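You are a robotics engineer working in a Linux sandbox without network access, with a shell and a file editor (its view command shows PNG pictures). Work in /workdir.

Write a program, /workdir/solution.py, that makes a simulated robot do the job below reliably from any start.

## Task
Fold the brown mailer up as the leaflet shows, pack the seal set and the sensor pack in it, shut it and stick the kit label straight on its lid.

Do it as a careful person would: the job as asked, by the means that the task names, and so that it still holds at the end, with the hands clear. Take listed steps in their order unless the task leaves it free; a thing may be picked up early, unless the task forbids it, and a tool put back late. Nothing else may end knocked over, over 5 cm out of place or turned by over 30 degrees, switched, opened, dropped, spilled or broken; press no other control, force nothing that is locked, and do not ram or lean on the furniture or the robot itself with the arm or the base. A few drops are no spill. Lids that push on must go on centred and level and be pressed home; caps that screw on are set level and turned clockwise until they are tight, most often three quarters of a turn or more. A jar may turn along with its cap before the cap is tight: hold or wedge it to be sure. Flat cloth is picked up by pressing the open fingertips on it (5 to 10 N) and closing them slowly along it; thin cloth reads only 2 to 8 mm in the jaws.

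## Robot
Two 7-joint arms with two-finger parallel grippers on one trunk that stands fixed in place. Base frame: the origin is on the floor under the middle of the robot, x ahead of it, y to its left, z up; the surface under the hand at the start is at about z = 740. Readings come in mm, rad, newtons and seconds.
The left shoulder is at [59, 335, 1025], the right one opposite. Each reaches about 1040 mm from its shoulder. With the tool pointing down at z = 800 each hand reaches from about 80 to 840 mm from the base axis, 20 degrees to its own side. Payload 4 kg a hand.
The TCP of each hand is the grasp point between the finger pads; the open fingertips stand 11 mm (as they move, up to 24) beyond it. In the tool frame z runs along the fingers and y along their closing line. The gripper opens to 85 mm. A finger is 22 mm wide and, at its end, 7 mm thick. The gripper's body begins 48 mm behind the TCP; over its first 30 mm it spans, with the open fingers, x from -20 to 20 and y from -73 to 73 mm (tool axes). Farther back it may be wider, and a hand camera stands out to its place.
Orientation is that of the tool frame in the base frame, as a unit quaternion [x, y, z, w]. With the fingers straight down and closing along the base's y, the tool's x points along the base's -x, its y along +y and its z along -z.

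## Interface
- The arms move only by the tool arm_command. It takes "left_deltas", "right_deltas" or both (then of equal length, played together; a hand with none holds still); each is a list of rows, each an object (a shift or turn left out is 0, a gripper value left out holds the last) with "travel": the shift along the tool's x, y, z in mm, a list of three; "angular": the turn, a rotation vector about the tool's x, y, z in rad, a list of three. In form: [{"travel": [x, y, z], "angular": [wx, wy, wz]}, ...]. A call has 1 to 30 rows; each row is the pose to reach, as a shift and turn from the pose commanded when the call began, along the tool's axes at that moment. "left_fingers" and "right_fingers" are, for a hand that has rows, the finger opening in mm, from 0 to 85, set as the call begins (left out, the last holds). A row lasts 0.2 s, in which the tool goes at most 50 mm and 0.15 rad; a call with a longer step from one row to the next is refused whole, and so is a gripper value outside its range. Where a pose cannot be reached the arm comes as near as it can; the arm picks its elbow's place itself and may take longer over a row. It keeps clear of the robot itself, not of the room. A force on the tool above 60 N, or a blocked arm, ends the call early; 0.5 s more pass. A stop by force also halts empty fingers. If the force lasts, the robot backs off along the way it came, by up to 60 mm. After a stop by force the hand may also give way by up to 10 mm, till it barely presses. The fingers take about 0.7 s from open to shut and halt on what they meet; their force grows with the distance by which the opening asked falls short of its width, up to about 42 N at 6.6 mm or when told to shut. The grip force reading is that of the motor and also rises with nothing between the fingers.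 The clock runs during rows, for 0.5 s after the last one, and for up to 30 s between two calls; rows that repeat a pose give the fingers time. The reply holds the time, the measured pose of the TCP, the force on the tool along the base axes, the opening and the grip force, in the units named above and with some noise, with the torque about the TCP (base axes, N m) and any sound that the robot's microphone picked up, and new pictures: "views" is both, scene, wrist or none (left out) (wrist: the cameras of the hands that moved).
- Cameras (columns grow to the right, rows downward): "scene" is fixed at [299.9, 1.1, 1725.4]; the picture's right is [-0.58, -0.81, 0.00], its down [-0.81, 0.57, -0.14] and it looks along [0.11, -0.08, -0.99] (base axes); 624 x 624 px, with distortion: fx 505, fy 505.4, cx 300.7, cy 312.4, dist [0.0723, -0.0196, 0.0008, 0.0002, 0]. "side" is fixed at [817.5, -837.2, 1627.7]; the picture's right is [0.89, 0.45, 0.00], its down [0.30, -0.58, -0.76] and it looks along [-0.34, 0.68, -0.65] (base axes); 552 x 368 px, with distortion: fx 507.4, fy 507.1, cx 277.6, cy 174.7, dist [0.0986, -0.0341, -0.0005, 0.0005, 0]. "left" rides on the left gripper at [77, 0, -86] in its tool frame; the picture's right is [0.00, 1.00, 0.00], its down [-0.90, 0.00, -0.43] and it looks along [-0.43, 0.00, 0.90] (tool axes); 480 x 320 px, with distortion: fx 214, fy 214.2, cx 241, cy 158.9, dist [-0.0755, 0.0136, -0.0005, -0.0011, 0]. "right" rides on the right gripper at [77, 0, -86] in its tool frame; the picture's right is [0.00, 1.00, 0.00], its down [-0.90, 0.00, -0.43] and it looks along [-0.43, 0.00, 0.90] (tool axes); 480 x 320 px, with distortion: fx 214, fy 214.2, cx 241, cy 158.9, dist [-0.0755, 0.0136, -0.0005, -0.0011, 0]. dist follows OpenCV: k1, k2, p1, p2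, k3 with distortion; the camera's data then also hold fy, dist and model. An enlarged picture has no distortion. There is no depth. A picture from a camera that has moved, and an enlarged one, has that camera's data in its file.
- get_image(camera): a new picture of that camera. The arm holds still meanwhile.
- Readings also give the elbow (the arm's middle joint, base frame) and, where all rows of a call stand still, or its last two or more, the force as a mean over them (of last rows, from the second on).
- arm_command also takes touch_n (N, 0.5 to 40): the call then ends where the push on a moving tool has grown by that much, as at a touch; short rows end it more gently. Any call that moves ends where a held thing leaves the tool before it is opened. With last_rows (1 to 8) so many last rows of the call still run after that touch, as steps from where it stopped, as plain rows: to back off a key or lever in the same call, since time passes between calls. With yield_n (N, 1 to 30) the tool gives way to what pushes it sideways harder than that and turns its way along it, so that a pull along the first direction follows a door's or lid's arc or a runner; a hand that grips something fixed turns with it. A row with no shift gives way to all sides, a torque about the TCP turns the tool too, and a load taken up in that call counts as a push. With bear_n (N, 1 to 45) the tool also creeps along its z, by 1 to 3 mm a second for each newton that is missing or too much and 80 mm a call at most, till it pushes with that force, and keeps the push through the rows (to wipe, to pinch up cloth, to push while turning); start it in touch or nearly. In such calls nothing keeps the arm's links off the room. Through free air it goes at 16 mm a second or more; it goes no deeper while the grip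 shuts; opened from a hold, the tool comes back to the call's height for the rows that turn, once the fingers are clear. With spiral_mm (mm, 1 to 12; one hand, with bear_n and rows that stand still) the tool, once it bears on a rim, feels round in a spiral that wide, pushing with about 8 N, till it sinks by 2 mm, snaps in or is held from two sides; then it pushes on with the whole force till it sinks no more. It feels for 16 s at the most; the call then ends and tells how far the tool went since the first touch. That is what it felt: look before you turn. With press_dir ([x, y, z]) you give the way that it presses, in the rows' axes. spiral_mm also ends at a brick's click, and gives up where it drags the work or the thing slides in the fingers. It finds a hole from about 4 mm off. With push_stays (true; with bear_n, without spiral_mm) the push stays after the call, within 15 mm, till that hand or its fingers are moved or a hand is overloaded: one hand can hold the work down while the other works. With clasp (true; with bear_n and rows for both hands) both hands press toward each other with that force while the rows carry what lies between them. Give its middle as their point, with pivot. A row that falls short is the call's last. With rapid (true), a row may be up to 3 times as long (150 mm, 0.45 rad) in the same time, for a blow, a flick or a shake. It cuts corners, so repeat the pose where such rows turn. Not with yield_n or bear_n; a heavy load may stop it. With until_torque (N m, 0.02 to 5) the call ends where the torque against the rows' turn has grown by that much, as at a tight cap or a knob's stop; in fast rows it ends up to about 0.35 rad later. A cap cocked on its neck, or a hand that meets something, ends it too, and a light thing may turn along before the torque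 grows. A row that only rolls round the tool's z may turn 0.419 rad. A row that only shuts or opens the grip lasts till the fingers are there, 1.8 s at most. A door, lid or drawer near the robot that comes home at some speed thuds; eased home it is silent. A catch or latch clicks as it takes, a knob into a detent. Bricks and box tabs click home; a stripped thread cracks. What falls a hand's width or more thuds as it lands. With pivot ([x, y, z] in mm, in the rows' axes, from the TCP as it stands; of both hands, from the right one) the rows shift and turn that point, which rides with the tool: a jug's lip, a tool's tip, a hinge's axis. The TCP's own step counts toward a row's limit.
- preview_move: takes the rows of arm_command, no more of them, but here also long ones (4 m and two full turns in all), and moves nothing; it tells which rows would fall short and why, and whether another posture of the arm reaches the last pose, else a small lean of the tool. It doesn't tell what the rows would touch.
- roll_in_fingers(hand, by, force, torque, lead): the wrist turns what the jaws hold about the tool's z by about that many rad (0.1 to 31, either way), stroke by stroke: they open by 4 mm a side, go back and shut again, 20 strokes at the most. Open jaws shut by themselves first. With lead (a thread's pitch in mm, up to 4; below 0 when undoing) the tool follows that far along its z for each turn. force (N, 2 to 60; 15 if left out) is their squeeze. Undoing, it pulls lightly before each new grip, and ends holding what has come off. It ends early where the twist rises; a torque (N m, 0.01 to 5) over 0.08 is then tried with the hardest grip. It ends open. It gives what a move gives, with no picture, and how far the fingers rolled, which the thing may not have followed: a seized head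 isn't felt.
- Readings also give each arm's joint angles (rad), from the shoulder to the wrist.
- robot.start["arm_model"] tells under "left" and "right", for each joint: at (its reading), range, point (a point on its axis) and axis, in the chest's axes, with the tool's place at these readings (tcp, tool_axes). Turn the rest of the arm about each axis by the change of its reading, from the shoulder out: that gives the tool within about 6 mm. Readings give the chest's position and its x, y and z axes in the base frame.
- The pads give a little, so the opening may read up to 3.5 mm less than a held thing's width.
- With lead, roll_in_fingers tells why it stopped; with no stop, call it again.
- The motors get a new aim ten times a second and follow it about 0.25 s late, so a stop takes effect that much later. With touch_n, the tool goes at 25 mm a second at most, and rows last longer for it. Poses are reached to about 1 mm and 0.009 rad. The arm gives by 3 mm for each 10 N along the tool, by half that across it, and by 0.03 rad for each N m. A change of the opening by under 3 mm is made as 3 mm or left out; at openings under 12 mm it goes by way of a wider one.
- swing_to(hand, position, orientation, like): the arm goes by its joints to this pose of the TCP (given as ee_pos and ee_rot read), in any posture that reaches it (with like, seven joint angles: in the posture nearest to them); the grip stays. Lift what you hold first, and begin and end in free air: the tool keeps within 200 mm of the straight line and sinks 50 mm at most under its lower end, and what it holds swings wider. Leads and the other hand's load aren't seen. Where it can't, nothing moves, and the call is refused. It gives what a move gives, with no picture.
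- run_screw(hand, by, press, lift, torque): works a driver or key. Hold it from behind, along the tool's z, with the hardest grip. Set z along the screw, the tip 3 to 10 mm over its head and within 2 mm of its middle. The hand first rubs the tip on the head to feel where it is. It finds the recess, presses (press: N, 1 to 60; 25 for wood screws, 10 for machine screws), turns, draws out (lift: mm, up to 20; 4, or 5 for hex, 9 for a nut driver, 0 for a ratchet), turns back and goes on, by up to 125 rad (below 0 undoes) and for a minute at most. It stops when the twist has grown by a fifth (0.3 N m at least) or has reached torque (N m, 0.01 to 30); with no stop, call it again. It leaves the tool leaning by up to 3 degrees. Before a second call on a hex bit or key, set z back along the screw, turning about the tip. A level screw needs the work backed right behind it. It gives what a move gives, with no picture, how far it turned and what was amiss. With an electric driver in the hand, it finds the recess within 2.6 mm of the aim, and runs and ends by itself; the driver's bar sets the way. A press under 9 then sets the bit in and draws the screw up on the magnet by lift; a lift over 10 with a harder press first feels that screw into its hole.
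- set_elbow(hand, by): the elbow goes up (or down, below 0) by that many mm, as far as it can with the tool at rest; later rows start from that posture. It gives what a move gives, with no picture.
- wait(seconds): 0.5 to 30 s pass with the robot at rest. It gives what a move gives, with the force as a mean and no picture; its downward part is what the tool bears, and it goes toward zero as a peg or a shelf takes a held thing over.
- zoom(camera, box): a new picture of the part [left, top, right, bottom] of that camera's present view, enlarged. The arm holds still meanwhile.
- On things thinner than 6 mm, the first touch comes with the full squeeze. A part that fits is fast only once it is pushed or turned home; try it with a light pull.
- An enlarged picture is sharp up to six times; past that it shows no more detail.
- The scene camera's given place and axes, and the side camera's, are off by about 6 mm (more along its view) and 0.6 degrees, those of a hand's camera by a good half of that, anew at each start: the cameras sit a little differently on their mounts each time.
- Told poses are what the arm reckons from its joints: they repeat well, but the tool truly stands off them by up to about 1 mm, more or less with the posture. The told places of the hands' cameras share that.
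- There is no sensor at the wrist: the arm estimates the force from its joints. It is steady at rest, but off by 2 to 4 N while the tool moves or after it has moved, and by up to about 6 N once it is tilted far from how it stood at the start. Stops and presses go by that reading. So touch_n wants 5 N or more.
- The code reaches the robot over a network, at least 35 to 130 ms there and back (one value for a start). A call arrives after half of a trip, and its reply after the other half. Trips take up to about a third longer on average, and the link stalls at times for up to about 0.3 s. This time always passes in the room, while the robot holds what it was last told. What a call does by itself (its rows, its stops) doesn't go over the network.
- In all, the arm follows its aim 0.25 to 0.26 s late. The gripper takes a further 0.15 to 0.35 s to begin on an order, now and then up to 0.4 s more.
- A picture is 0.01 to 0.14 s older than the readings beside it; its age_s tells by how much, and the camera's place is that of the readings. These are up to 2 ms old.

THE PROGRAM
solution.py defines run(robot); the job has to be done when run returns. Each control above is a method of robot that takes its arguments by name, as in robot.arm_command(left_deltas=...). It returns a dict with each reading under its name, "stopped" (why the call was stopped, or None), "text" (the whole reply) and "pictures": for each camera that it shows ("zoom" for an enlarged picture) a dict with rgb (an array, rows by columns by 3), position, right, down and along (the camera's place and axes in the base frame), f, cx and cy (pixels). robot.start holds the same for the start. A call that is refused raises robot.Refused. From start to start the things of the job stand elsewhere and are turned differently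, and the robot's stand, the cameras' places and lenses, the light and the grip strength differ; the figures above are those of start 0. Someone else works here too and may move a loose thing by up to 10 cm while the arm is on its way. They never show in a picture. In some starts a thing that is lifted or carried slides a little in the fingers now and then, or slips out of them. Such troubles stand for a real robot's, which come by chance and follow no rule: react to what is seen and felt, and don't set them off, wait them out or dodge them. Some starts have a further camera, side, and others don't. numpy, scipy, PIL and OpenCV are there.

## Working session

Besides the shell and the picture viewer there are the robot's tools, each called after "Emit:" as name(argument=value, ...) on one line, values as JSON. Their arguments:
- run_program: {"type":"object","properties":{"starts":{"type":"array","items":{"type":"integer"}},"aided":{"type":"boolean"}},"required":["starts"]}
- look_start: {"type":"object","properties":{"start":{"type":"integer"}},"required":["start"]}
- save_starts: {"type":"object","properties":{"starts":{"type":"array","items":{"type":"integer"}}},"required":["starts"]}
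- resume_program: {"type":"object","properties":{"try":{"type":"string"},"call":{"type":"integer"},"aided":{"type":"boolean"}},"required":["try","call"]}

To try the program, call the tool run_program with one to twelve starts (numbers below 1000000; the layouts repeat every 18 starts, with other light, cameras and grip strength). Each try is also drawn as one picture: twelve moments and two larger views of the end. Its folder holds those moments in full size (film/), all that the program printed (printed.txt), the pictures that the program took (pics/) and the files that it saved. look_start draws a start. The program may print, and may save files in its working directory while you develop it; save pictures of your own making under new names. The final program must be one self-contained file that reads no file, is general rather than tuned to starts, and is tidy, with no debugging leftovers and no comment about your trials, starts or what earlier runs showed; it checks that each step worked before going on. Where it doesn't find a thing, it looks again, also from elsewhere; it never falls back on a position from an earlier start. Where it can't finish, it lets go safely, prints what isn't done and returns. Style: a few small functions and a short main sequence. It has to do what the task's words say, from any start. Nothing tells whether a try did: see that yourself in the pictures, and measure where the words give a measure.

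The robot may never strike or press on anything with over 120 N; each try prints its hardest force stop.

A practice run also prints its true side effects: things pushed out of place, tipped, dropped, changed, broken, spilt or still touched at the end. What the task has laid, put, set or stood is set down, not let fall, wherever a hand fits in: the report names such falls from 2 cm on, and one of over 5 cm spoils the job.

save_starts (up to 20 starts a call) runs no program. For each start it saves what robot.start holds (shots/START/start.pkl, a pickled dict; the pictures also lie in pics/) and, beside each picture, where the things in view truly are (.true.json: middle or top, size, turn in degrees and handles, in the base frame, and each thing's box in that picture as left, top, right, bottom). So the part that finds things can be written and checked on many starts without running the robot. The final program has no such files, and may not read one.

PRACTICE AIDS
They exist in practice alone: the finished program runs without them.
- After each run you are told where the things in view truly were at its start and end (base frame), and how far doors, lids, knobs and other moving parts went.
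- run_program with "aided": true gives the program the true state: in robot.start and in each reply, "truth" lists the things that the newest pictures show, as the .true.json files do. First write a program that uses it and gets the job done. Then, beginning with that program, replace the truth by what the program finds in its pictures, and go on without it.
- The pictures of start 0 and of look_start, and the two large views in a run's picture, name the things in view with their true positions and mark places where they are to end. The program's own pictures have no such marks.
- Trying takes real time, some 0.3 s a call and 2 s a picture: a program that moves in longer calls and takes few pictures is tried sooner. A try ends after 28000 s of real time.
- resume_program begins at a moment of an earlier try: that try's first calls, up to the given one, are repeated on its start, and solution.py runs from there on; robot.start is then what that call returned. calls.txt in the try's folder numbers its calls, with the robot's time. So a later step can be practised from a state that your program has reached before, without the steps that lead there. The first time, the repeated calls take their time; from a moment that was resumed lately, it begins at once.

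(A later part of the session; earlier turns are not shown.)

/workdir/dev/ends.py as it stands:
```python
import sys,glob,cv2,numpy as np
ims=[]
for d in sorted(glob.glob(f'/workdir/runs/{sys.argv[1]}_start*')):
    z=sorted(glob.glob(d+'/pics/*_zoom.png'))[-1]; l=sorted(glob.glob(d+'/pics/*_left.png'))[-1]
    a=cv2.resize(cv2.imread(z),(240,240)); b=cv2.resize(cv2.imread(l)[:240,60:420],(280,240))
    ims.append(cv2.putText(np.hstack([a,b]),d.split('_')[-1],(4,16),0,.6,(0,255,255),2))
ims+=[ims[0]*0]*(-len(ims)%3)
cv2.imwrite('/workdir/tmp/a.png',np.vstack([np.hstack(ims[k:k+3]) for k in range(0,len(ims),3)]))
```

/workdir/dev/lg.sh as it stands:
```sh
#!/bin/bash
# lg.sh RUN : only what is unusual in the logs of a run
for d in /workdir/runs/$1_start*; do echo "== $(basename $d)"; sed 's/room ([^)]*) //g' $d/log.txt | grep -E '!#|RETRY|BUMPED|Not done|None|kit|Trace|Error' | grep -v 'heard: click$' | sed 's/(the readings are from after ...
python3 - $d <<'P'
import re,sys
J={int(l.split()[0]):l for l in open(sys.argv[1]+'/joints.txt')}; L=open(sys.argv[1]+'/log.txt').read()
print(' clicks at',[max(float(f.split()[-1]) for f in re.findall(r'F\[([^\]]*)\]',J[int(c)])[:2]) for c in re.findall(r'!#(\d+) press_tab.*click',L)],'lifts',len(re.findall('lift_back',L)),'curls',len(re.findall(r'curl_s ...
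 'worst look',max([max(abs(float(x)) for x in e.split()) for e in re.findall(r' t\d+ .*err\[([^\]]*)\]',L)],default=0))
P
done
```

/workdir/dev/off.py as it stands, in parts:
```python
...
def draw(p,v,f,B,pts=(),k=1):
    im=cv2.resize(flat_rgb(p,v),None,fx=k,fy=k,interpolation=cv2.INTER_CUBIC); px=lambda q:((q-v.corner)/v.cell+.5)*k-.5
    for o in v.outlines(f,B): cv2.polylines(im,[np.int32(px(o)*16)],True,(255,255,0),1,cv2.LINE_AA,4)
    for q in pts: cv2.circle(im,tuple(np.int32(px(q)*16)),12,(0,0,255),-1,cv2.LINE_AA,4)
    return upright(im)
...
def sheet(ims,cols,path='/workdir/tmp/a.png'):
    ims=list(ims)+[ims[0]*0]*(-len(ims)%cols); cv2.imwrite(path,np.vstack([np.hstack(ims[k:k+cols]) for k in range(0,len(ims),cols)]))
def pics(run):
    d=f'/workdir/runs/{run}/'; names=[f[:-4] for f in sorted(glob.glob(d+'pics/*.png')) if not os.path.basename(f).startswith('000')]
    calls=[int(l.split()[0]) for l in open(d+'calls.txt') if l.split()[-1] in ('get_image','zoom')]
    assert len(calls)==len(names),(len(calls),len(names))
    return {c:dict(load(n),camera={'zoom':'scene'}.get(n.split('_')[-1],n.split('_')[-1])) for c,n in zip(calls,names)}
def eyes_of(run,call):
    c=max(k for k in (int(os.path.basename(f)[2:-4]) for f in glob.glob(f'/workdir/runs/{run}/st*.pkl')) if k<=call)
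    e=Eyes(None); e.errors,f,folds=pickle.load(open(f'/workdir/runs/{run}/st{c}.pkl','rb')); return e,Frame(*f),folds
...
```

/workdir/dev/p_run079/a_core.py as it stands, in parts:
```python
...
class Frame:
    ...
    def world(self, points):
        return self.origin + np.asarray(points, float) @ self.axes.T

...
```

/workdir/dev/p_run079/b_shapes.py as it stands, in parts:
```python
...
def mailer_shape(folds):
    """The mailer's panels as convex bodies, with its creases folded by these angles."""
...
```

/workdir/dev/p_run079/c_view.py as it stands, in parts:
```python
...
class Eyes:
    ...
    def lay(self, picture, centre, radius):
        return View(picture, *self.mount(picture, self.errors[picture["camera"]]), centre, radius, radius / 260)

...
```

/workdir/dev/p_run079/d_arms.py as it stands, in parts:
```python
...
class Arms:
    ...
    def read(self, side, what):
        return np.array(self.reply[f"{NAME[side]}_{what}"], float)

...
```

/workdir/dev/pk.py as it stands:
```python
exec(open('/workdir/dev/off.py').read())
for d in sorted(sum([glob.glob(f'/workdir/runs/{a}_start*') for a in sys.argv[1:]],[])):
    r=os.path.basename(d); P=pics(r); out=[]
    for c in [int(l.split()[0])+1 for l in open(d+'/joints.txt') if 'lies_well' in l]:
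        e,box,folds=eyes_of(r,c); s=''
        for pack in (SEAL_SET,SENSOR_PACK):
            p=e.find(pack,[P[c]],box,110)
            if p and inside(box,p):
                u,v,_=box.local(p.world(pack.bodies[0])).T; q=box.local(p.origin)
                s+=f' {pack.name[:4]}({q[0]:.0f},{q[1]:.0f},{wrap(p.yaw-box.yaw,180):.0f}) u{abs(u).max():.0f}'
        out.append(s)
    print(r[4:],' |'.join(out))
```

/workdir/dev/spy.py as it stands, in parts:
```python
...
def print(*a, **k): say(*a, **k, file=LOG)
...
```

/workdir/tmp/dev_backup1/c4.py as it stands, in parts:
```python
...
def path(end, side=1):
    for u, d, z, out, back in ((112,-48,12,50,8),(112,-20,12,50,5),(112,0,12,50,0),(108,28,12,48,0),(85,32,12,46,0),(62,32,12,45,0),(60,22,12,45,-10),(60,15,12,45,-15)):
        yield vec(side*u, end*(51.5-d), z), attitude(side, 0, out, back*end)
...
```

Emit:
run_program(starts=[112,113,114,115,116,117])

```text
start 112: the program ran to its end; ended at 350 s after 189 calls; force stops 0; side effects: none; picture: runs/083_start112/film.png
truly, at the start (base frame, mm): brown mailer middle [421.0, 29.0, 741.0], turned -108.0 degrees; seal set middle [475.0, 371.0, 748.0], turned 19.0 degrees; brown mailer inside top [425.0, 27.0, 743.0], turned -108.0 degrees; sensor pack middle [625.0, 271.0, 748.0], turned 149.0 degrees; kit label middle [569.0, -244.0, 815.0], turned -120.0 degrees; brown mailer left inner wall middle [477.0, 199.0, 741.0], turned to -0.0 degrees (shut 90.0, open 0.0); brown mailer left wall top middle [468.0, 170.0, 741.0], turned to -0.0 degrees (shut 90.0, open 0.0); brown mailer left outer wall middle [458.0, 140.0, 741.0], turned to -0.0 degrees (shut 90.0, open 0.0); brown mailer left front ear middle [380.0, 155.0, 741.0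], turned to -0.0 degrees (shut 90.0, open 0.0); brown mailer left back ear middle [529.0, 106.0, 741.0], turned to 0.0 degrees (shut 90.0, open 0.0); brown mailer right back ear middle [462.0, -98.0, 741.0], turned to 0.0 degrees (shut 90.0, open 0.0); brown mailer right outer wall middle [385.0, -83.0, 741.0], turned to -0.0 degrees (shut 90.0, open 0.0); brown mailer back wall middle [497.0, 3.0, 741.0], turned to -0.0 degrees (shut 90.0, open 0.0); brown mailer right wall top middle [375.0, -113.0, 741.0], turned to -0.0 degrees (shut 90.0, open 0.0); brown mailer right lid wing middle [541.0, -114.0, 741.0], turned to 0.0 degrees (shut 90.0, open 0.0); brown mailer right inner wall middle [365.0, -142.0, 741.0], turned to -0.0 degrees (shut 90.0, open 0.0)
truly, at the end (base frame, mm): brown mailer middle [424.0, 75.0, 742.0], turned -88.0 degrees; seal set middle [542.0, 440.0, 748.0], turned 0.0 degrees; brown mailer inside top [428.0, 75.0, 743.0], turned -88.0 degrees; sensor pack middle [541.0, 537.0, 748.0], turned 180.0 degrees; kit label middle [569.0, -244.0, 815.0], turned -120.0 degrees; brown mailer right inner wall middle [429.0, -104.0, 742.0], turned to -0.0 degrees (shut 90.0, open 0.0); brown mailer right wall top middle [428.0, -73.0, 742.0], turned to 0.3 degrees (shut 90.0, open 0.0); brown mailer left inner wall middle [419.0, 255.0, 742.0], turned to 0.1 degrees (shut 90.0, open 0.0); brown mailer right outer wall middle [427.0, -42.0, 742.0], turned to 0.1 degrees (shut 90.0, open 0.0); brown mailer left wall top middle [420.0, 224.0, 742.0], turned to -0.1 degrees (shut 90.0, open 0.0); brown mailer right front ear middle [348.0, -34.0, 742.0], turned to 0.0 degrees (shut 90.0, open 0.0); brown mailer right back ear middle [505.0, -30.0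, 742.0], turned to 0.3 degrees (shut 90.0, open 0.0); brown mailer left outer wall middle [421.0, 192.0, 742.0], turned to 0.3 degrees (shut 90.0, open 0.0); brown mailer left front ear middle [342.0, 181.0, 742.0], turned to 0.3 degrees (shut 90.0, open 0.0); label dispenser middle [643.0, -286.0, 797.0], turned -120.0 degrees; brown mailer left back ear middle [500.0, 185.0, 742.0], turned to 0.5 degrees (shut 90.0, open 0.0)
truly, parts that move: brown mailer left inner wall turns from 90 (shut) to 0 (open) degrees: -0 at the start, -0 to 0.1 on the way, 0.1 at the end; brown mailer left wall top turns from 90 (shut) to 0 (open) degrees: -0 at the start, -0.1 to 1.3 on the way, -0.1 at the end; brown mailer left outer wall turns from 90 (shut) to 0 (open) degrees: -0 at the start, -0 to 0.5 on the way, 0.3 at the end; brown mailer left front ear turns from 90 (shut) to 0 (open) degrees: -0 at the start, -0 to 0.3 on the way, 0.3 at the end; brown mailer left back ear turns from 90 (shut) to 0 (open) degrees: 0 at the start, 0 to 0.5 on the way, 0.5 at the end; brown mailer right back ear turns from 90 (shut) to 0 (open) degrees: 0 at the start, 0 to 0.3 on the way, 0.3 at the end; brown mailer right outer wall turns from 90 (shut) to 0 (open) degrees: -0 at the start, -0 to 0.2 on the way, 0.1 at the end; brown mailer back wall turns from 90 (shut) to 0 (open) degrees: -0 at the start, -0 to 0.1 on the way, 0 at the end
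Stopped: could not fold the front wall. Not done: fold the front wall, fold the back wall, fold the right ears in, fold the left ears in, set the walls upright, lock the right side, lock the left side

start 113: the program ran to its end; ended at 892 s after 493 calls; force stops 0; side effects: none; picture: runs/083_start113/film.png
truly, at the start (base frame, mm): brown mailer middle [450.0, -52.0, 741.0], turned -128.0 degrees; seal set middle [667.0, 173.0, 748.0], turned -129.0 degrees; brown mailer inside top [454.0, -54.0, 743.0], turned -128.0 degrees; sensor pack middle [611.0, 409.0, 748.0], turned -58.0 degrees; kit label middle [550.0, -387.0, 815.0], turned -72.0 degrees; brown mailer right lid wing middle [516.0, -226.0, 741.0], turned to 0.0 degrees (shut 90.0, open 0.0); brown mailer left inner wall middle [561.0, 90.0, 741.0], turned to -0.0 degrees (shut 90.0, open 0.0); brown mailer left front ear middle [454.0, 81.0, 741.0], turned to -0.0 degrees (shut 90.0, open 0.0); brown mailer right back ear middle [447.0, -185.0, 741.0], turned to 0.0 degrees (shut 90.0, open 0.0); brown mailer left wall top middle [542.0, 66.0, 741.0], turned to -0.0 degrees (shut 90.0, open 0.0); label dispenser middle [631.0, -360.0, 797.0], turned -72.0 degrees; brown mailer left outer wall middle [522.0, 41.0, 741.0], turned to -0.0 degrees (shut 90.0, open 0.0); brown mailer lid middle [575.0, -149.0, 741.0], turned to -0.0 degrees (shut 90.0, open 0.0); brown mailer right wall top middle [359.0, -169.0, 741.0], turned to -0.0 degrees (shut 90.0, open 0.0); brown mailer right outer wall middle [379.0, -144.0, 741.0], turned to -0.0 degrees (shut 90.0, open 0.0); brown mailer back wall middle [514.0, -101.0, 741.0], turned to -0.0 degrees (shut 90.0, open 0.0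)
truly, at the end (base frame, mm): brown mailer middle [420.0, 89.0, 741.0], turned -85.0 degrees; seal set middle [420.0, 120.0, 751.0], turned -178.0 degrees; brown mailer inside top [424.0, 89.0, 743.0], turned -85.0 degrees; sensor pack middle [425.0, 47.0, 751.0], turned -174.0 degrees; kit label middle [422.0, 66.0, 798.0], turned -85.0 degrees; brown mailer left wall top middle [413.0, 174.0, 799.0], turned to 81.5 degrees (shut 90.0, open 0.0); brown mailer right wall top middle [427.0, 4.0, 799.0], turned to 76.7 degrees (shut 90.0, open 0.0); brown mailer left outer wall middle [413.0, 177.0, 770.0], turned to 89.6 degrees (shut 90.0, open 0.0); brown mailer right outer wall middle [427.0, 1.0, 770.0], turned to 89.7 degrees (shut 90.0, open 0.0); brown mailer left inner wall middle [413.0, 170.0, 772.0], turned to 97.7 degrees (shut 90.0, open 0.0); brown mailer right inner wall middle [427.0, 8.0, 772.0], turned to 102.4 degrees (shut 90.0, open 0.0); brown mailer left front ear middle [384.0, 171.0, 769.0], turned to 89.4 degrees (shut 90.0, open 0.0); brown mailer left back ear middle [441.0, 176.0, 768.0], turned to 89.5 degrees (shut 90.0, open 0.0); brown mailer right front ear middle [398.0, 1.0, 769.0], turned to 89.5 degrees (shut 90.0, open 0.0); brown mailer right back ear middle [456.0, 6.0, 768.0], turned to 89.5 degrees (shut 90.0, open 0.0); brown mailer left lid wing middle [415.0, 161.0, 776.0], turned to 103.0 degrees (shut 90.0, open 0.0)
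truly, parts that move: brown mailer right lid wing turns from 90 (shut) to 0 (open) degrees: 0 at the start, 0 to 172 on the way, 102.7 at the end; brown mailer left inner wall turns from 90 (shut) to 0 (open) degrees: -0 at the start, -0 to 104.1 on the way, 97.7 at the end; brown mailer left front ear turns from 90 (shut) to 0 (open) degrees: -0 at the start, -52.8 to 166.2 on the way, 89.4 at the end; brown mailer right back ear turns from 90 (shut) to 0 (open) degrees: 0 at the start, -40.8 to 166.5 on the way, 89.5 at the end; brown mailer left wall top turns from 90 (shut) to 0 (open) degrees: -0 at the start, -0.1 to 98.6 on the way, 81.5 at the end; brown mailer left outer wall turns from 90 (shut) to 0 (open) degrees: -0 at the start, -3.6 to 90.4 on the way, 89.6 at the end; brown mailer lid turns from 90 (shut) to 0 (open) degrees: -0 at the start, -2.8 to 91.5 on the way, 91.5 at the end; brown mailer right wall top turns from 90 (shut) to 0 (open) degrees: -0 at the start, -1.5 to 82.1 on the way, 76.7 at the end
 #493 see_on_lid:1200 kit  (422,66,-85) err

start 114: the program ran to its end; ended at 821 s after 467 calls; force stops 0; side effects: none; picture: runs/083_start114/film.png
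truly, at the start (base frame, mm): brown mailer middle [549.0, 11.0, 741.0], turned 105.0 degrees; seal set middle [328.0, 288.0, 748.0], turned -137.0 degrees; brown mailer inside top [545.0, 10.0, 743.0], turned 105.0 degrees; sensor pack middle [527.0, 354.0, 748.0], turned 108.0 degrees; kit label middle [507.0, -370.0, 815.0], turned -59.0 degrees; brown mailer right inner wall middle [504.0, 186.0, 741.0], turned to -0.0 degrees (shut 90.0, open 0.0); brown mailer right wall top middle [512.0, 156.0, 741.0], turned to -0.0 degrees (shut 90.0, open 0.0); brown mailer right front ear middle [598.0, 135.0, 741.0], turned to -0.0 degrees (shut 90.0, open 0.0); brown mailer right outer wall middle [520.0, 125.0, 741.0], turned to -0.0 degrees (shut 90.0, open 0.0); brown mailer left lid wing middle [420.0, -123.0, 741.0], turned to 0.0 degrees (shut 90.0, open 0.0); brown mailer left back ear middle [500.0, -112.0, 741.0], turned to 0.0 degrees (shut 90.0, open 0.0); brown mailer lid middle [396.0, -28.0, 741.0], turned to -0.0 degrees (shut 90.0, open 0.0); brown mailer back wall middle [472.0, -9.0, 741.0], turned to -0.0 degrees (shut 90.0, open 0.0); brown mailer left outer wall middle [578.0, -102.0, 741.0], turned to -0.0 degrees (shut 90.0, open 0.0); brown mailer tuck flap middle [323.0, -47.0, 741.0], turned to -0.0 degrees (shut 90.0, open 0.0); brown mailer left wall top middle [586.0, -133.0, 741.0], turned to -0.0 degrees (shut 90.0, open 0.0)
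truly, at the end (base frame, mm): brown mailer middle [463.0, -3.0, 741.0], turned -85.0 degrees; seal set middle [461.0, 26.0, 751.0], turned -177.0 degrees; brown mailer inside top [467.0, -2.0, 743.0], turned -85.0 degrees; sensor pack middle [438.0, 132.0, 748.0], turned -6.0 degrees; kit label middle [507.0, -370.0, 815.0], turned -59.0 degrees; brown mailer tuck flap middle [517.0, 2.0, 923.0], turned to 1.0 degrees (shut 90.0, open 0.0); brown mailer left lid wing middle [507.0, 99.0, 849.0], turned to 0.9 degrees (shut 90.0, open 0.0); brown mailer lid middle [516.0, 2.0, 848.0], turned to -0.8 degrees (shut 90.0, open 0.0); brown mailer left wall top middle [455.0, 82.0, 799.0], turned to 83.4 degrees (shut 90.0, open 0.0); brown mailer left inner wall middle [455.0, 78.0, 772.0], turned to 95.8 degrees (shut 90.0, open 0.0); brown mailer left outer wall middle [455.0, 85.0, 770.0], turned to 89.5 degrees (shut 90.0, open 0.0); brown mailer left front ear middle [426.0, 80.0, 769.0], turned to 89.4 degrees (shut 90.0, open 0.0); brown mailer left back ear middle [484.0, 85.0, 769.0], turned to 89.4 degrees (shut 90.0, open 0.0); brown mailer front wall middle [412.0, -7.0, 770.0], turned to 90.2 degrees (shut 90.0, open 0.0); brown mailer right lid wing middle [524.0, -95.0, 849.0], turned to 0.1 degrees (shut 90.0, open 0.0); brown mailer back wall middle [514.0, 2.0, 770.0], turned to 89.5 degrees (shut 90.0, open 0.0)
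truly, parts that move: brown mailer right inner wall turns from 90 (shut) to 0 (open) degrees: -0 at the start, -0 to 130.4 on the way, 102.5 at the end; brown mailer right wall top turns from 90 (shut) to 0 (open) degrees: -0 at the start, -1.8 to 81.4 on the way, 76.6 at the end; brown mailer right front ear turns from 90 (shut) to 0 (open) degrees: -0 at the start, -67 to 167.7 on the way, 89.5 at the end; brown mailer right outer wall turns from 90 (shut) to 0 (open) degrees: -0 at the start, -1.1 to 90.5 on the way, 89.7 at the end; brown mailer left lid wing turns from 90 (shut) to 0 (open) degrees: 0 at the start, 0 to 1.1 on the way, 0.9 at the end; brown mailer left back ear turns from 90 (shut) to 0 (open) degrees: 0 at the start, -41 to 172 on the way, 89.4 at the end; brown mailer lid turns from 90 (shut) to 0 (open) degrees: -0 at the start, -3 to 39.1 on the way, -0.8 at the end; brown mailer back wall turns from 90 (shut) to 0 (open) degrees: -0 at the start, -1.2 to 154.4 on the way, 89.5 at the end
Stopped: could not pack the sensor pack. Not done: pack the sensor pack, fold the lid's flaps, shut the lid, stick the label on.

start 115: the program ran to its end; ended at 858 s after 469 calls; force stops 0; side effects: none; picture: runs/083_start115/film.png
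truly, at the start (base frame, mm): brown mailer middle [332.0, -90.0, 741.0], turned -74.0 degrees; seal set middle [362.0, 184.0, 748.0], turned 19.0 degrees; brown mailer inside top [336.0, -89.0, 743.0], turned -74.0 degrees; sensor pack middle [614.0, 227.0, 748.0], turned 106.0 degrees; kit label middle [497.0, -364.0, 815.0], turned -69.0 degrees; label dispenser middle [576.0, -333.0, 797.0], turned -69.0 degrees; brown mailer right back ear middle [437.0, -172.0, 741.0], turned to 0.0 degrees (shut 90.0, open 0.0); brown mailer right lid wing middle [512.0, -141.0, 741.0], turned to 0.0 degrees (shut 90.0, open 0.0); brown mailer left lid wing middle [459.0, 47.0, 741.0], turned to 0.0 degrees (shut 90.0, open 0.0); brown mailer right inner wall middle [381.0, -263.0, 741.0], turned to -0.0 degrees (shut 90.0, open 0.0); brown mailer right wall top middle [373.0, -233.0, 741.0], turned to -0.0 degrees (shut 90.0, open 0.0); brown mailer right outer wall middle [364.0, -202.0, 741.0], turned to -0.0 degrees (shut 90.0, open 0.0); brown mailer left back ear middle [379.0, 35.0, 741.0], turned to 0.0 degrees (shut 90.0, open 0.0); brown mailer back wall middle [410.0, -68.0, 741.0], turned to -0.0 degrees (shut 90.0, open 0.0); brown mailer tuck flap middle [557.0, -26.0, 741.0], turned to -0.0 degrees (shut 90.0, open 0.0); brown mailer lid middle [485.0, -47.0, 741.0], turned to -0.0 degrees (shut 90.0, open 0.0)
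truly, at the end (base frame, mm): brown mailer middle [422.0, 93.0, 741.0], turned -86.0 degrees; seal set middle [421.0, 124.0, 751.0], turned 3.0 degrees; brown mailer inside top [426.0, 93.0, 743.0], turned -86.0 degrees; sensor pack middle [428.0, 56.0, 751.0], turned 4.0 degrees; kit label middle [422.0, 71.0, 798.0], turned -87.0 degrees; brown mailer right wall top middle [427.0, 8.0, 799.0], turned to 80.6 degrees (shut 90.0, open 0.0); brown mailer left wall top middle [416.0, 178.0, 799.0], turned to 82.0 degrees (shut 90.0, open 0.0); brown mailer right outer wall middle [427.0, 5.0, 770.0], turned to 89.6 degrees (shut 90.0, open 0.0); brown mailer left outer wall middle [416.0, 181.0, 770.0], turned to 89.6 degrees (shut 90.0, open 0.0); brown mailer right inner wall middle [427.0, 12.0, 772.0], turned to 98.5 degrees (shut 90.0, open 0.0); brown mailer left inner wall middle [417.0, 174.0, 772.0], turned to 97.2 degrees (shut 90.0, open 0.0); brown mailer right front ear middle [397.0, 6.0, 769.0], turned to 89.4 degrees (shut 90.0, open 0.0); brown mailer right back ear middle [455.0, 10.0, 768.0], turned to 89.5 degrees (shut 90.0, open 0.0); brown mailer left front ear middle [387.0, 176.0, 769.0], turned to 89.4 degrees (shut 90.0, open 0.0); brown mailer left back ear middle [445.0, 180.0, 768.0], turned to 89.5 degrees (shut 90.0, open 0.0); brown mailer right lid wing middle [427.0, 21.0, 776.0], turned to 102.8 degrees (shut 90.0, open 0.0)
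truly, parts that move: brown mailer right back ear turns from 90 (shut) to 0 (open) degrees: 0 at the start, -42.1 to 166.3 on the way, 89.5 at the end; brown mailer right lid wing turns from 90 (shut) to 0 (open) degrees: 0 at the start, 0 to 172 on the way, 102.8 at the end; brown mailer left lid wing turns from 90 (shut) to 0 (open) degrees: 0 at the start, 0 to 172 on the way, 103 at the end; brown mailer right inner wall turns from 90 (shut) to 0 (open) degrees: -0 at the start, -0 to 113.9 on the way, 98.5 at the end; brown mailer right wall top turns from 90 (shut) to 0 (open) degrees: -0 at the start, -0.9 to 82.8 on the way, 80.6 at the end; brown mailer right outer wall turns from 90 (shut) to 0 (open) degrees: -0 at the start, -1.2 to 90.4 on the way, 89.6 at the end; brown mailer left back ear turns from 90 (shut) to 0 (open) degrees: 0 at the start, -42.1 to 167.6 on the way, 89.5 at the end; brown mailer back wall turns from 90 (shut) to 0 (open) degrees: -0 at the start, -1.3 to 154.7 on the way, 91.1 at the end
 #469 see_on_lid:1200 kit  (421,71,-87) err

start 116: the program ran to its end; ended at 912 s after 496 calls; force stops 0; side effects: none; picture: runs/083_start116/film.png
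truly, at the start (base frame, mm): brown mailer middle [366.0, 74.0, 741.0], turned -89.0 degrees; seal set middle [653.0, 215.0, 748.0], turned 74.0 degrees; brown mailer inside top [370.0, 74.0, 743.0], turned -89.0 degrees; sensor pack middle [493.0, 295.0, 748.0], turned -128.0 degrees; kit label middle [525.0, -258.0, 815.0], turned -95.0 degrees; brown mailer left back ear middle [443.0, 182.0, 741.0], turned to 0.0 degrees (shut 90.0, open 0.0); brown mailer right back ear middle [446.0, -32.0, 741.0], turned to 0.0 degrees (shut 90.0, open 0.0); brown mailer left lid wing middle [523.0, 174.0, 741.0], turned to 0.0 degrees (shut 90.0, open 0.0); brown mailer left inner wall middle [363.0, 254.0, 741.0], turned to -0.0 degrees (shut 90.0, open 0.0); brown mailer left wall top middle [364.0, 223.0, 741.0], turned to -0.0 degrees (shut 90.0, open 0.0); brown mailer right lid wing middle [526.0, -22.0, 741.0], turned to 0.0 degrees (shut 90.0, open 0.0); brown mailer right wall top middle [368.0, -75.0, 741.0], turned to -0.0 degrees (shut 90.0, open 0.0); brown mailer right outer wall middle [367.0, -43.0, 741.0], turned to -0.0 degrees (shut 90.0, open 0.0); brown mailer right inner wall middle [368.0, -106.0, 741.0], turned to -0.0 degrees (shut 90.0, open 0.0); brown mailer left outer wall middle [364.0, 191.0, 741.0], turned to -0.0 degrees (shut 90.0, open 0.0); brown mailer back wall middle [446.0, 75.0, 741.0], turned to -0.0 degrees (shut 90.0, open 0.0)
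truly, at the end (base frame, mm): brown mailer middle [419.0, 89.0, 741.0], turned -87.0 degrees; seal set middle [422.0, 121.0, 751.0], turned 3.0 degrees; brown mailer inside top [423.0, 90.0, 743.0], turned -87.0 degrees; sensor pack middle [425.0, 54.0, 751.0], turned -175.0 degrees; kit label middle [420.0, 71.0, 798.0], turned -85.0 degrees; brown mailer right wall top middle [424.0, 4.0, 799.0], turned to 88.6 degrees (shut 90.0, open 0.0); brown mailer left wall top middle [414.0, 174.0, 799.0], turned to 79.9 degrees (shut 90.0, open 0.0); brown mailer right outer wall middle [424.0, 1.0, 770.0], turned to 89.5 degrees (shut 90.0, open 0.0); brown mailer left outer wall middle [414.0, 178.0, 770.0], turned to 89.6 degrees (shut 90.0, open 0.0); brown mailer right inner wall middle [424.0, 8.0, 771.0], turned to 90.7 degrees (shut 90.0, open 0.0); brown mailer left inner wall middle [414.0, 171.0, 772.0], turned to 99.3 degrees (shut 90.0, open 0.0); brown mailer right front ear middle [395.0, 3.0, 769.0], turned to 89.4 degrees (shut 90.0, open 0.0); brown mailer right back ear middle [453.0, 6.0, 768.0], turned to 89.4 degrees (shut 90.0, open 0.0); brown mailer left front ear middle [385.0, 173.0, 769.0], turned to 89.4 degrees (shut 90.0, open 0.0); brown mailer left back ear middle [442.0, 176.0, 768.0], turned to 89.5 degrees (shut 90.0, open 0.0); label dispenser middle [610.0, -265.0, 797.0], turned -95.0 degrees
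truly, parts that move: brown mailer left back ear turns from 90 (shut) to 0 (open) degrees: 0 at the start, -41.3 to 169.9 on the way, 89.5 at the end; brown mailer right back ear turns from 90 (shut) to 0 (open) degrees: 0 at the start, -41.3 to 169.1 on the way, 89.4 at the end; brown mailer left lid wing turns from 90 (shut) to 0 (open) degrees: 0 at the start, 0 to 172 on the way, 103.1 at the end; brown mailer left inner wall turns from 90 (shut) to 0 (open) degrees: -0 at the start, -0 to 108.8 on the way, 99.3 at the end; brown mailer left wall top turns from 90 (shut) to 0 (open) degrees: -0 at the start, -0.4 to 89.1 on the way, 79.9 at the end; brown mailer right lid wing turns from 90 (shut) to 0 (open) degrees: 0 at the start, 0 to 172 on the way, 102.7 at the end; brown mailer right wall top turns from 90 (shut) to 0 (open) degrees: -0 at the start, -0.8 to 94.2 on the way, 88.6 at the end; brown mailer right outer wall turns from 90 (shut) to 0 (open) degrees: -0 at the start, -1.2 to 90.5 on the way, 89.5 at the end
 #496 see_on_lid:1200 kit  (420,71,-85) err

start 117: the program ran to its end; ended at 866 s after 469 calls; force stops 0; side effects: none; picture: runs/083_start117/film.png
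truly, at the start (base frame, mm): brown mailer middle [436.0, -105.0, 741.0], turned -83.0 degrees; seal set middle [527.0, 307.0, 748.0], turned -28.0 degrees; brown mailer inside top [440.0, -105.0, 743.0], turned -83.0 degrees; sensor pack middle [298.0, 138.0, 748.0], turned 33.0 degrees; kit label middle [617.0, -364.0, 815.0], turned -115.0 degrees; brown mailer left back ear middle [501.0, 11.0, 741.0], turned to 0.0 degrees (shut 90.0, open 0.0); brown mailer left lid wing middle [582.0, 11.0, 741.0], turned to 0.0 degrees (shut 90.0, open 0.0); brown mailer left inner wall middle [414.0, 73.0, 741.0], turned to -0.0 degrees (shut 90.0, open 0.0); brown mailer left wall top middle [418.0, 42.0, 741.0], turned to -0.0 degrees (shut 90.0, open 0.0); brown mailer left outer wall middle [422.0, 11.0, 741.0], turned to -0.0 degrees (shut 90.0, open 0.0); leaflet middle [780.0, 22.0, 873.0], turned -81.0 degrees; brown mailer lid middle [593.0, -86.0, 741.0], turned to -0.0 degrees (shut 90.0, open 0.0); brown mailer back wall middle [516.0, -96.0, 741.0], turned to -0.0 degrees (shut 90.0, open 0.0); brown mailer right outer wall middle [450.0, -221.0, 741.0], turned to -0.0 degrees (shut 90.0, open 0.0); brown mailer left front ear middle [345.0, -8.0, 741.0], turned to -0.0 degrees (shut 90.0, open 0.0); brown mailer right front ear middle [371.0, -221.0, 741.0], turned to -0.0 degrees (shut 90.0, open 0.0)
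truly, at the end (base frame, mm): brown mailer middle [419.0, 92.0, 741.0], turned -86.0 degrees; brown mailer inside top [423.0, 93.0, 743.0], turned -86.0 degrees; sensor pack middle [428.0, 53.0, 751.0], turned 3.0 degrees; kit label middle [421.0, 72.0, 798.0], turned -85.0 degrees; brown mailer left wall top middle [414.0, 177.0, 799.0], turned to 76.8 degrees (shut 90.0, open 0.0); brown mailer right wall top middle [425.0, 7.0, 799.0], turned to 75.2 degrees (shut 90.0, open 0.0); brown mailer left outer wall middle [413.0, 181.0, 770.0], turned to 89.7 degrees (shut 90.0, open 0.0); brown mailer right outer wall middle [425.0, 4.0, 770.0], turned to 89.7 degrees (shut 90.0, open 0.0); brown mailer left inner wall middle [414.0, 173.0, 772.0], turned to 102.3 degrees (shut 90.0, open 0.0); brown mailer right inner wall middle [425.0, 11.0, 773.0], turned to 103.8 degrees (shut 90.0, open 0.0); brown mailer left front ear middle [384.0, 175.0, 769.0], turned to 89.5 degrees (shut 90.0, open 0.0); brown mailer right front ear middle [396.0, 5.0, 769.0], turned to 89.5 degrees (shut 90.0, open 0.0); brown mailer left back ear middle [442.0, 179.0, 768.0], turned to 89.5 degrees (shut 90.0, open 0.0); brown mailer right back ear middle [454.0, 9.0, 768.0], turned to 89.5 degrees (shut 90.0, open 0.0); brown mailer left lid wing middle [415.0, 164.0, 776.0], turned to 103.1 degrees (shut 90.0, open 0.0); brown mailer right lid wing middle [425.0, 20.0, 776.0], turned to 102.8 degrees (shut 90.0, open 0.0)
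truly, parts that move: brown mailer left back ear turns from 90 (shut) to 0 (open) degrees: 0 at the start, -45.9 to 170.6 on the way, 89.5 at the end; brown mailer left lid wing turns from 90 (shut) to 0 (open) degrees: 0 at the start, 0 to 172 on the way, 103.1 at the end; brown mailer left inner wall turns from 90 (shut) to 0 (open) degrees: -0 at the start, -0 to 137.6 on the way, 102.3 at the end; brown mailer left wall top turns from 90 (shut) to 0 (open) degrees: -0 at the start, -0.4 to 80.4 on the way, 76.8 at the end; brown mailer left outer wall turns from 90 (shut) to 0 (open) degrees: -0 at the start, -3.6 to 90.6 on the way, 89.7 at the end; brown mailer lid turns from 90 (shut) to 0 (open) degrees: -0 at the start, -5.7 to 91.5 on the way, 91.5 at the end; brown mailer back wall turns from 90 (shut) to 0 (open) degrees: -0 at the start, -1.4 to 155.9 on the way, 91.1 at the end; brown mailer right outer wall turns from 90 (shut) to 0 (open) degrees: -0 at the start, -1.3 to 90.5 on the way, 89.7 at the end
 #469 see_on_lid:1200 kit  (420,70,-85) err
```

```bash
cd /workdir/dev; python3 ends.py 083; ./lg.sh 083 | grep -v 'kit\|aside\|heard: click'; python3 pk.py 083
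```

```text
== 083_start112
   RETRY #94 fold the front wall
   RETRY #115 fold the front wall
   RETRY #136 fold the front wall
   RETRY #165 fold the front wall
   RETRY #186 fold the front wall
Stopped: could not fold the front wall. Not done: fold the front wall, fold the back wall, fold the right ears in, fold the left ears in, set the walls upright, lock the 
 clicks at [] lifts 0 curls 0 worst look 0
== 083_start113
 clicks at [45.0, 2.0] lifts 2 curls 2 worst look 0
== 083_start114
 #398 lies_well:1015 sens None err
   RETRY #400 pack the sensor pack
   RETRY #413 pack the sensor pack
   RETRY #426 pack the sensor pack
   RETRY #439 pack the sensor pack
   !#462 pick:689 stopped in row 5 (left hand): touch
   RETRY #464 pack the sensor pack
Stopped: could not pack the sensor pack. Not done: pack the sensor pack, fold the lid's flaps, shut the lid, stick the label on.
 clicks at [45.0, 4.0] lifts 2 curls 2 worst look 0
== 083_start115
 clicks at [28.0, 3.0] lifts 2 curls 2 worst look 0
== 083_start116
 clicks at [2.0, 12.0] lifts 2 curls 3 worst look 0
== 083_start117
   RETRY #312 pack the seal set
 clicks at [32.0, 19.0] lifts 2 curls 2 worst look 0
start112 
start113  seal(-27,1,0) u52 | seal(-28,0,-1) u54 sens(36,1,1) u57
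start114  seal(-29,1,-0) u54 | seal(-28,1,0) u53
start115  seal(-27,3,-0) u52 | seal(-29,4,-2) u55 sens(36,5,2) u58
start116  seal(-28,5,-0) u53 | seal(-30,4,-1) u56 sens(34,6,2) u56
start117  seal(-28,3,-0) u53 | seal(-28,3,-1) u54 sens(37,2,1) u58
```

View /workdir/tmp/a.png

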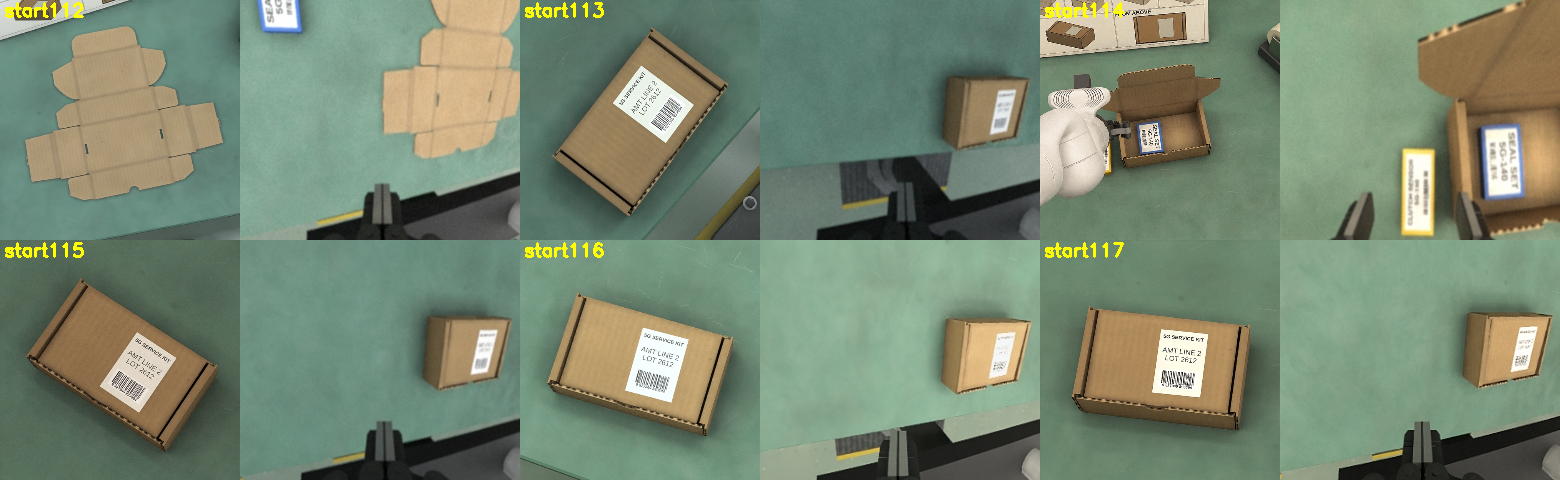

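```bash
cd /workdir/dev; sed 's/room ([^)]*) //g' ../runs/083_start112/log.txt | sed -n '12,60p' | cut -c1-90 | grep -v 'drag'; f(){ sed -E 's/( -?[0-9]\.[0-9]{2}){7}//g' | cut -c1-150; }; awk '$1>66 && $1<112' ../runs/083_start112/joints.txt | grep 'lift_edge\|fold_front\|hold_down' | f; echo; grep -m8 'lift_edge\|hold_down' ../runs/083_start115/joints.txt | f
```

```text
 #46 close_in:672 sens (622,270,-121) err
   RETRY #53 set the sensor pack aside
 #56 look_around:588 sens (539,532,-90) err
 #76 t116 hold_down:746 (407,101,270) err | 
 #84 t133 fold_front:783 (411,101,270) err | 
 #94 t154 fold_front:793 (409,101,270) err front~0 | 
   RETRY #94 fold the front wall
 #97 t158 hold_down:746 (409,101,270) err | 
 #105 t175 fold_front:783 (415,101,271) err | 
 #115 t198 fold_front:793 (413,101,271) err front~-0 | 
   RETRY #115 fold the front wall
 #118 t201 hold_down:746 (413,101,271) err | 
 #126 t219 fold_front:783 (418,100,272) err | 
 #136 t241 fold_front:793 (417,101,272) err front~-1 | 
   RETRY #136 fold the front wall
 #147 t259 hold_down:746 (403,99,270) err | 
 #155 t277 fold_front:783 (407,98,271) err | 
 #165 t299 fold_front:793 (405,99,271) err front~-1 | 
   RETRY #165 fold the front wall
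 #168 t303 hold_down:746 (405,99,271) err | 
 #176 t321 fold_front:783 (410,98,272) err | 
 #186 t343 fold_front:793 (408,98,272) err front~1 | 
   RETRY #186 fold the front wall
Stopped: could not fold the front wall. Not done: fold the front wall, fold the back wall,
75 hold_down:745 l [434. 107. 796.] F[2. 0. 0.] w0 g23 | r [ 440. -168.  963.] F[ 1. -0. -0.] w0 g23 |
77 hold_down:747 l [434. 106. 770.] F[1. 2. 0.] w0 g23 | r [ 440. -168.  963.] F[ 1. -1. -0.] w0 g23 |
78 hold_down:748 l [435. 106. 766.] F[-4.  7. 30.] w0 g23 | r [ 440. -168.  963.] F[ 1. -0. -0.] w0 g24 |
79 fold_front:780 l [435. 106. 766.] F[-4.  7. 30.] w0 g23 | r [305.  32. 875.] F[ 0. -0.  0.] w0 g23 |
80 lift_edge:765 l [435. 106. 766.] F[-4.  6. 30.] w0 g23 | r [308.  72. 769.] F[0. 1. 1.] w44 g0 |
81 lift_edge:766 l [435. 106. 766.] F[-4.  6. 30.] w0 g24 | r [332.  72. 765.] F[-1. -0.  3.] w44 g1 |
82 lift_edge:771 l [438. 106. 766.] F[-2.  4. 30.] w0 g23 | r [374.  72. 807.] F[-0.  0.  1.] w44 g0 |
83 lift_edge:772 l [438. 106. 766.] F[-2.  5. 30.] w0 g23 | r [353.  72. 860.] F[ 0.  0. -0.] w44 g0 |
85 fold_front:787 l [438. 106. 766.] F[-2.  4. 30.] w0 g23 | r [285.  46. 772.] F[-0.  0. -1.] w0 g24 |
86 fold_front:788 l [438. 106. 766.] F[-2.  4. 30.] w0 g23 | r [392.  46. 771.] F[ 1.  1. -1.] w0 g23 |
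87 fold_front:789 l [438. 106. 766.] F[-2.  5. 30.] w0 g23 | r [312.  46. 864.] F[ 1. -0. -1.] w0 g24 |
96 hold_down:745 l [437. 106. 796.] F[ 2. -1. -0.] w0 g23 | r [ 412. -168.  963.] F[ 1. -0. -0.] w0 g24 |
98 hold_down:747 l [437. 106. 770.] F[1. 1. 1.] w0 g23 | r [ 412. -168.  963.] F[ 1. -0. -0.] w0 g24 |
99 hold_down:748 l [437. 106. 766.] F[-2.  5. 30.] w0 g23 | r [ 411. -168.  963.] F[ 1. -0. -0.] w0 g23 |
100 fold_front:780 l [437. 106. 766.] F[-2.  5. 29.] w0 g23 | r [310.  31. 875.] F[ 0. -1.  0.] w0 g23 |
101 lift_edge:765 l [437. 106. 766.] F[-2.  5. 29.] w0 g23 | r [311.  71. 768.] F[ 0. -0.  0.] w44 g0 |
102 lift_edge:766 l [437. 106. 766.] F[-2.  5. 30.] w0 g23 | r [336.  71. 765.] F[-0.  1.  2.] w44 g1 |
103 lift_edge:771 l [441. 106. 766.] F[ 1.  3. 29.] w0 g23 | r [378.  71. 807.] F[ 0. -1. -0.] w44 g0 |
104 lift_edge:772 l [441. 106. 766.] F[ 1.  3. 29.] w0 g23 | r [357.  71. 860.] F[ 1.  1. -0.] w44 g0 |
106 fold_front:787 l [441. 106. 766.] F[ 1.  3. 29.] w0 g23 | r [290.  44. 772.] F[ 0. -1.  2.] w0 g23 |
107 fold_front:788 l [441. 106. 766.] F[ 1.  3. 29.] w0 g23 | r [397.  46. 771.] F[-1.  1.  1.] w0 g24 |
108 fold_front:789 l [441. 106. 766.] F[ 1.  3. 29.] w0 g23 | r [318.  45. 863.] F[ 1. -1.  0.] w0 g23 |

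80 hold_down:745 l [434. 107. 796.] F[-2.  1. -2.] w0 g19 | r [ 440. -170.  963.] F[ 2.  0. -0.] w0 g20 |
82 hold_down:747 l [434. 107. 770.] F[1. 2. 0.] w0 g19 | r [ 440. -170.  963.] F[ 2.  0. -1.] w0 g20 |
83 hold_down:748 l [434. 107. 766.] F[-6.  6. 30.] w0 g19 | r [ 440. -170.  963.] F[ 2.  0. -0.] w0 g20 |
85 lift_edge:765 l [434. 106. 766.] F[-5.  6. 29.] w0 g19 | r [307.  72. 768.] F[ 2. -0.  1.] w44 g0 |
86 lift_edge:766 l [437. 106. 766.] F[-2.  4. 29.] w0 g20 | r [323.  71. 765.] F[-11.  -2.   5.] w47 g7 |
87 lift_edge:771 l [440. 106. 766.] F[ 1.  3. 30.] w0 g19 | r [354.  70. 812.] F[-14.  -7.  15.] w48 g9 |
88 lift_edge:772 l [440. 106. 766.] F[ 0.  3. 30.] w0 g20 | r [343.  71. 860.] F[ 1. -1.  0.] w44 g0 |
101 hold_down:745 l [410. 368. 963.] F[-0.  1. -1.] w0 g19 | r [411. -71. 787.] F[ 2. -0. -1.] w75 g0 |
```

```bash
cd /workdir/dev; cat > ../tmp/d4.py <<'E'
exec(open('/workdir/dev/off.py').read())
np.set_printoptions(precision=1)
for d in sorted(glob.glob('/workdir/runs/07[89]_*')+glob.glob('/workdir/runs/083_*')):
    r=os.path.basename(d); e,f,_=eyes_of(r,40)
    print(r,*[(v*[1,1,1,1e3,1e3,1e3]).round().astype(int) for v in e.errors.values()])
r='083_start112'; P=pics(r); e,f,folds=eyes_of(r,186); print(sorted(P)[:14])
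ims=[]
for c in (184,185,186):
    v=e.lay(P[c],f.world(45*V),260); ims.append(draw(P[c],v,f,mailer_shape({})))
sheet(ims,3)
E
python3 ../tmp/d4.py; head -3 ../runs/083_start112/log.txt | cut -c1-120; tail -4 ../runs/083_start112/joints.txt | sed -E 's/( -?[0-9]\.[0-9]{2}){7}//g'
```

```text
078_start100 [ 3  4  3 -2  2 -9] [ 1  4  3 -4  2 -4] [0 2 6 0 0 5]
078_start101 [ 1  2  3 -1 -1 -7] [ 4 -1 -3  3 -3  5] [ 0 -3 -2  2 -2  8]
078_start102 [-1  3 18 -2 -2 18] [ 3  1 12  0 -2  8] [-1  2 -1  2 -6  6]
078_start103 [-1 -3  0  8  0  4] [ 3 -5  4 -3 -2 -1] [ 1 -2  4  2 -2 -3]
078_start104 [-3  0  9  5 -6  3] [ 4 -1  7  2 -6 -1] [ 2 -1  0  3  5 -5]
078_start105 [ 0  1 -1 -1 -1  7] [-3 -2  4 -6  2 -4] [ 0  0 11 -6  0  4]
079_start106 [ 1 -3 15  6 -2  7] [-1 -5  2  1 -2 10] [-3 -1  8  3 -4 -1]
079_start107 [-2 -2  8  6 -6 -4] [ 1 -3 -9 -4  5  4] [ 3  1  1  3 -5  2]
079_start108 [-4  1  3  2 -2  8] [-1  2  2 -3  1  0] [-1  0  5  0 -1  4]
079_start109 [-3  2  6  1 -5  0] [ 2  2  7 -2  7  4] [ 1  1  4 -1 -1 -4]
079_start110 [-1  2  1  1 -1  5] [ 1 -4  2  4  0  6] [-1  0  6  0  4  1]
079_start111 [  0   3  12  -5   2 -11] [-2 -1 -3 -2  7 -3] [ 3  0 -8  6  4 -2]
083_start112 [-2  6 -3  4  2  0] [ 2  1  2  1 -1 -2] [-1  1  0  0  2  0]
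083_start113 [-1 -3  2 10 -1  1] [-3  1 -5  2  6  3] [-4  2  6 -3 -2  3]
083_start114 [ 0 -4  6  0  6 -6] [ 5 -4 -2  1  5  3] [  2  -1 -10  -3   2   8]
083_start115 [ 3 -1 -4  7  8  6] [-3  2  0  3  1 -2] [ 0  1  4  2  3 -3]
083_start116 [ 2  1 12  1  2 -2] [ 1 -4  5  2  8 -2] [ 1 -4  0  0 -6 -2]
083_start117 [-1  0 11  0 -2 -6] [-1  1  3 -8  6 -1] [ 1 -2  7  1 -2  3]
[6, 7, 8, 11, 12, 13, 16, 17, 18, 19, 20, 22, 23, 25]
 #19 make_room:719 seal (475,367,-71) err
 #19 make_room:719 sens (623,260,-121) err
 #20 t31 make_room:720 (406,52,252) err | 
183 relax:509 l [402. 365. 963.] F[-1. -0.  0.] w0 g23 | r [ 419. -170.  962.] F[2. 0. 1.] w0 g24 |
187 let_go:541 l [402. 366. 963.] F[-0. -0.  2.] w25 g0 | r [ 419. -170.  962.] F[2. 0. 1.] w0 g23 |
188 let_go:541 l [402. 366. 963.] F[ 0. -0.  2.] w25 g0 | r [ 418. -170.  963.] F[ 2. -0.  1.] w25 g0 |
189 let_go:543 l [ 402.  366. 1093.] F[ 1. -0.  0.] w25 g0 | r [ 418. -170. 1093.] F[ 2.  0. -0.] w25 g0 |
```

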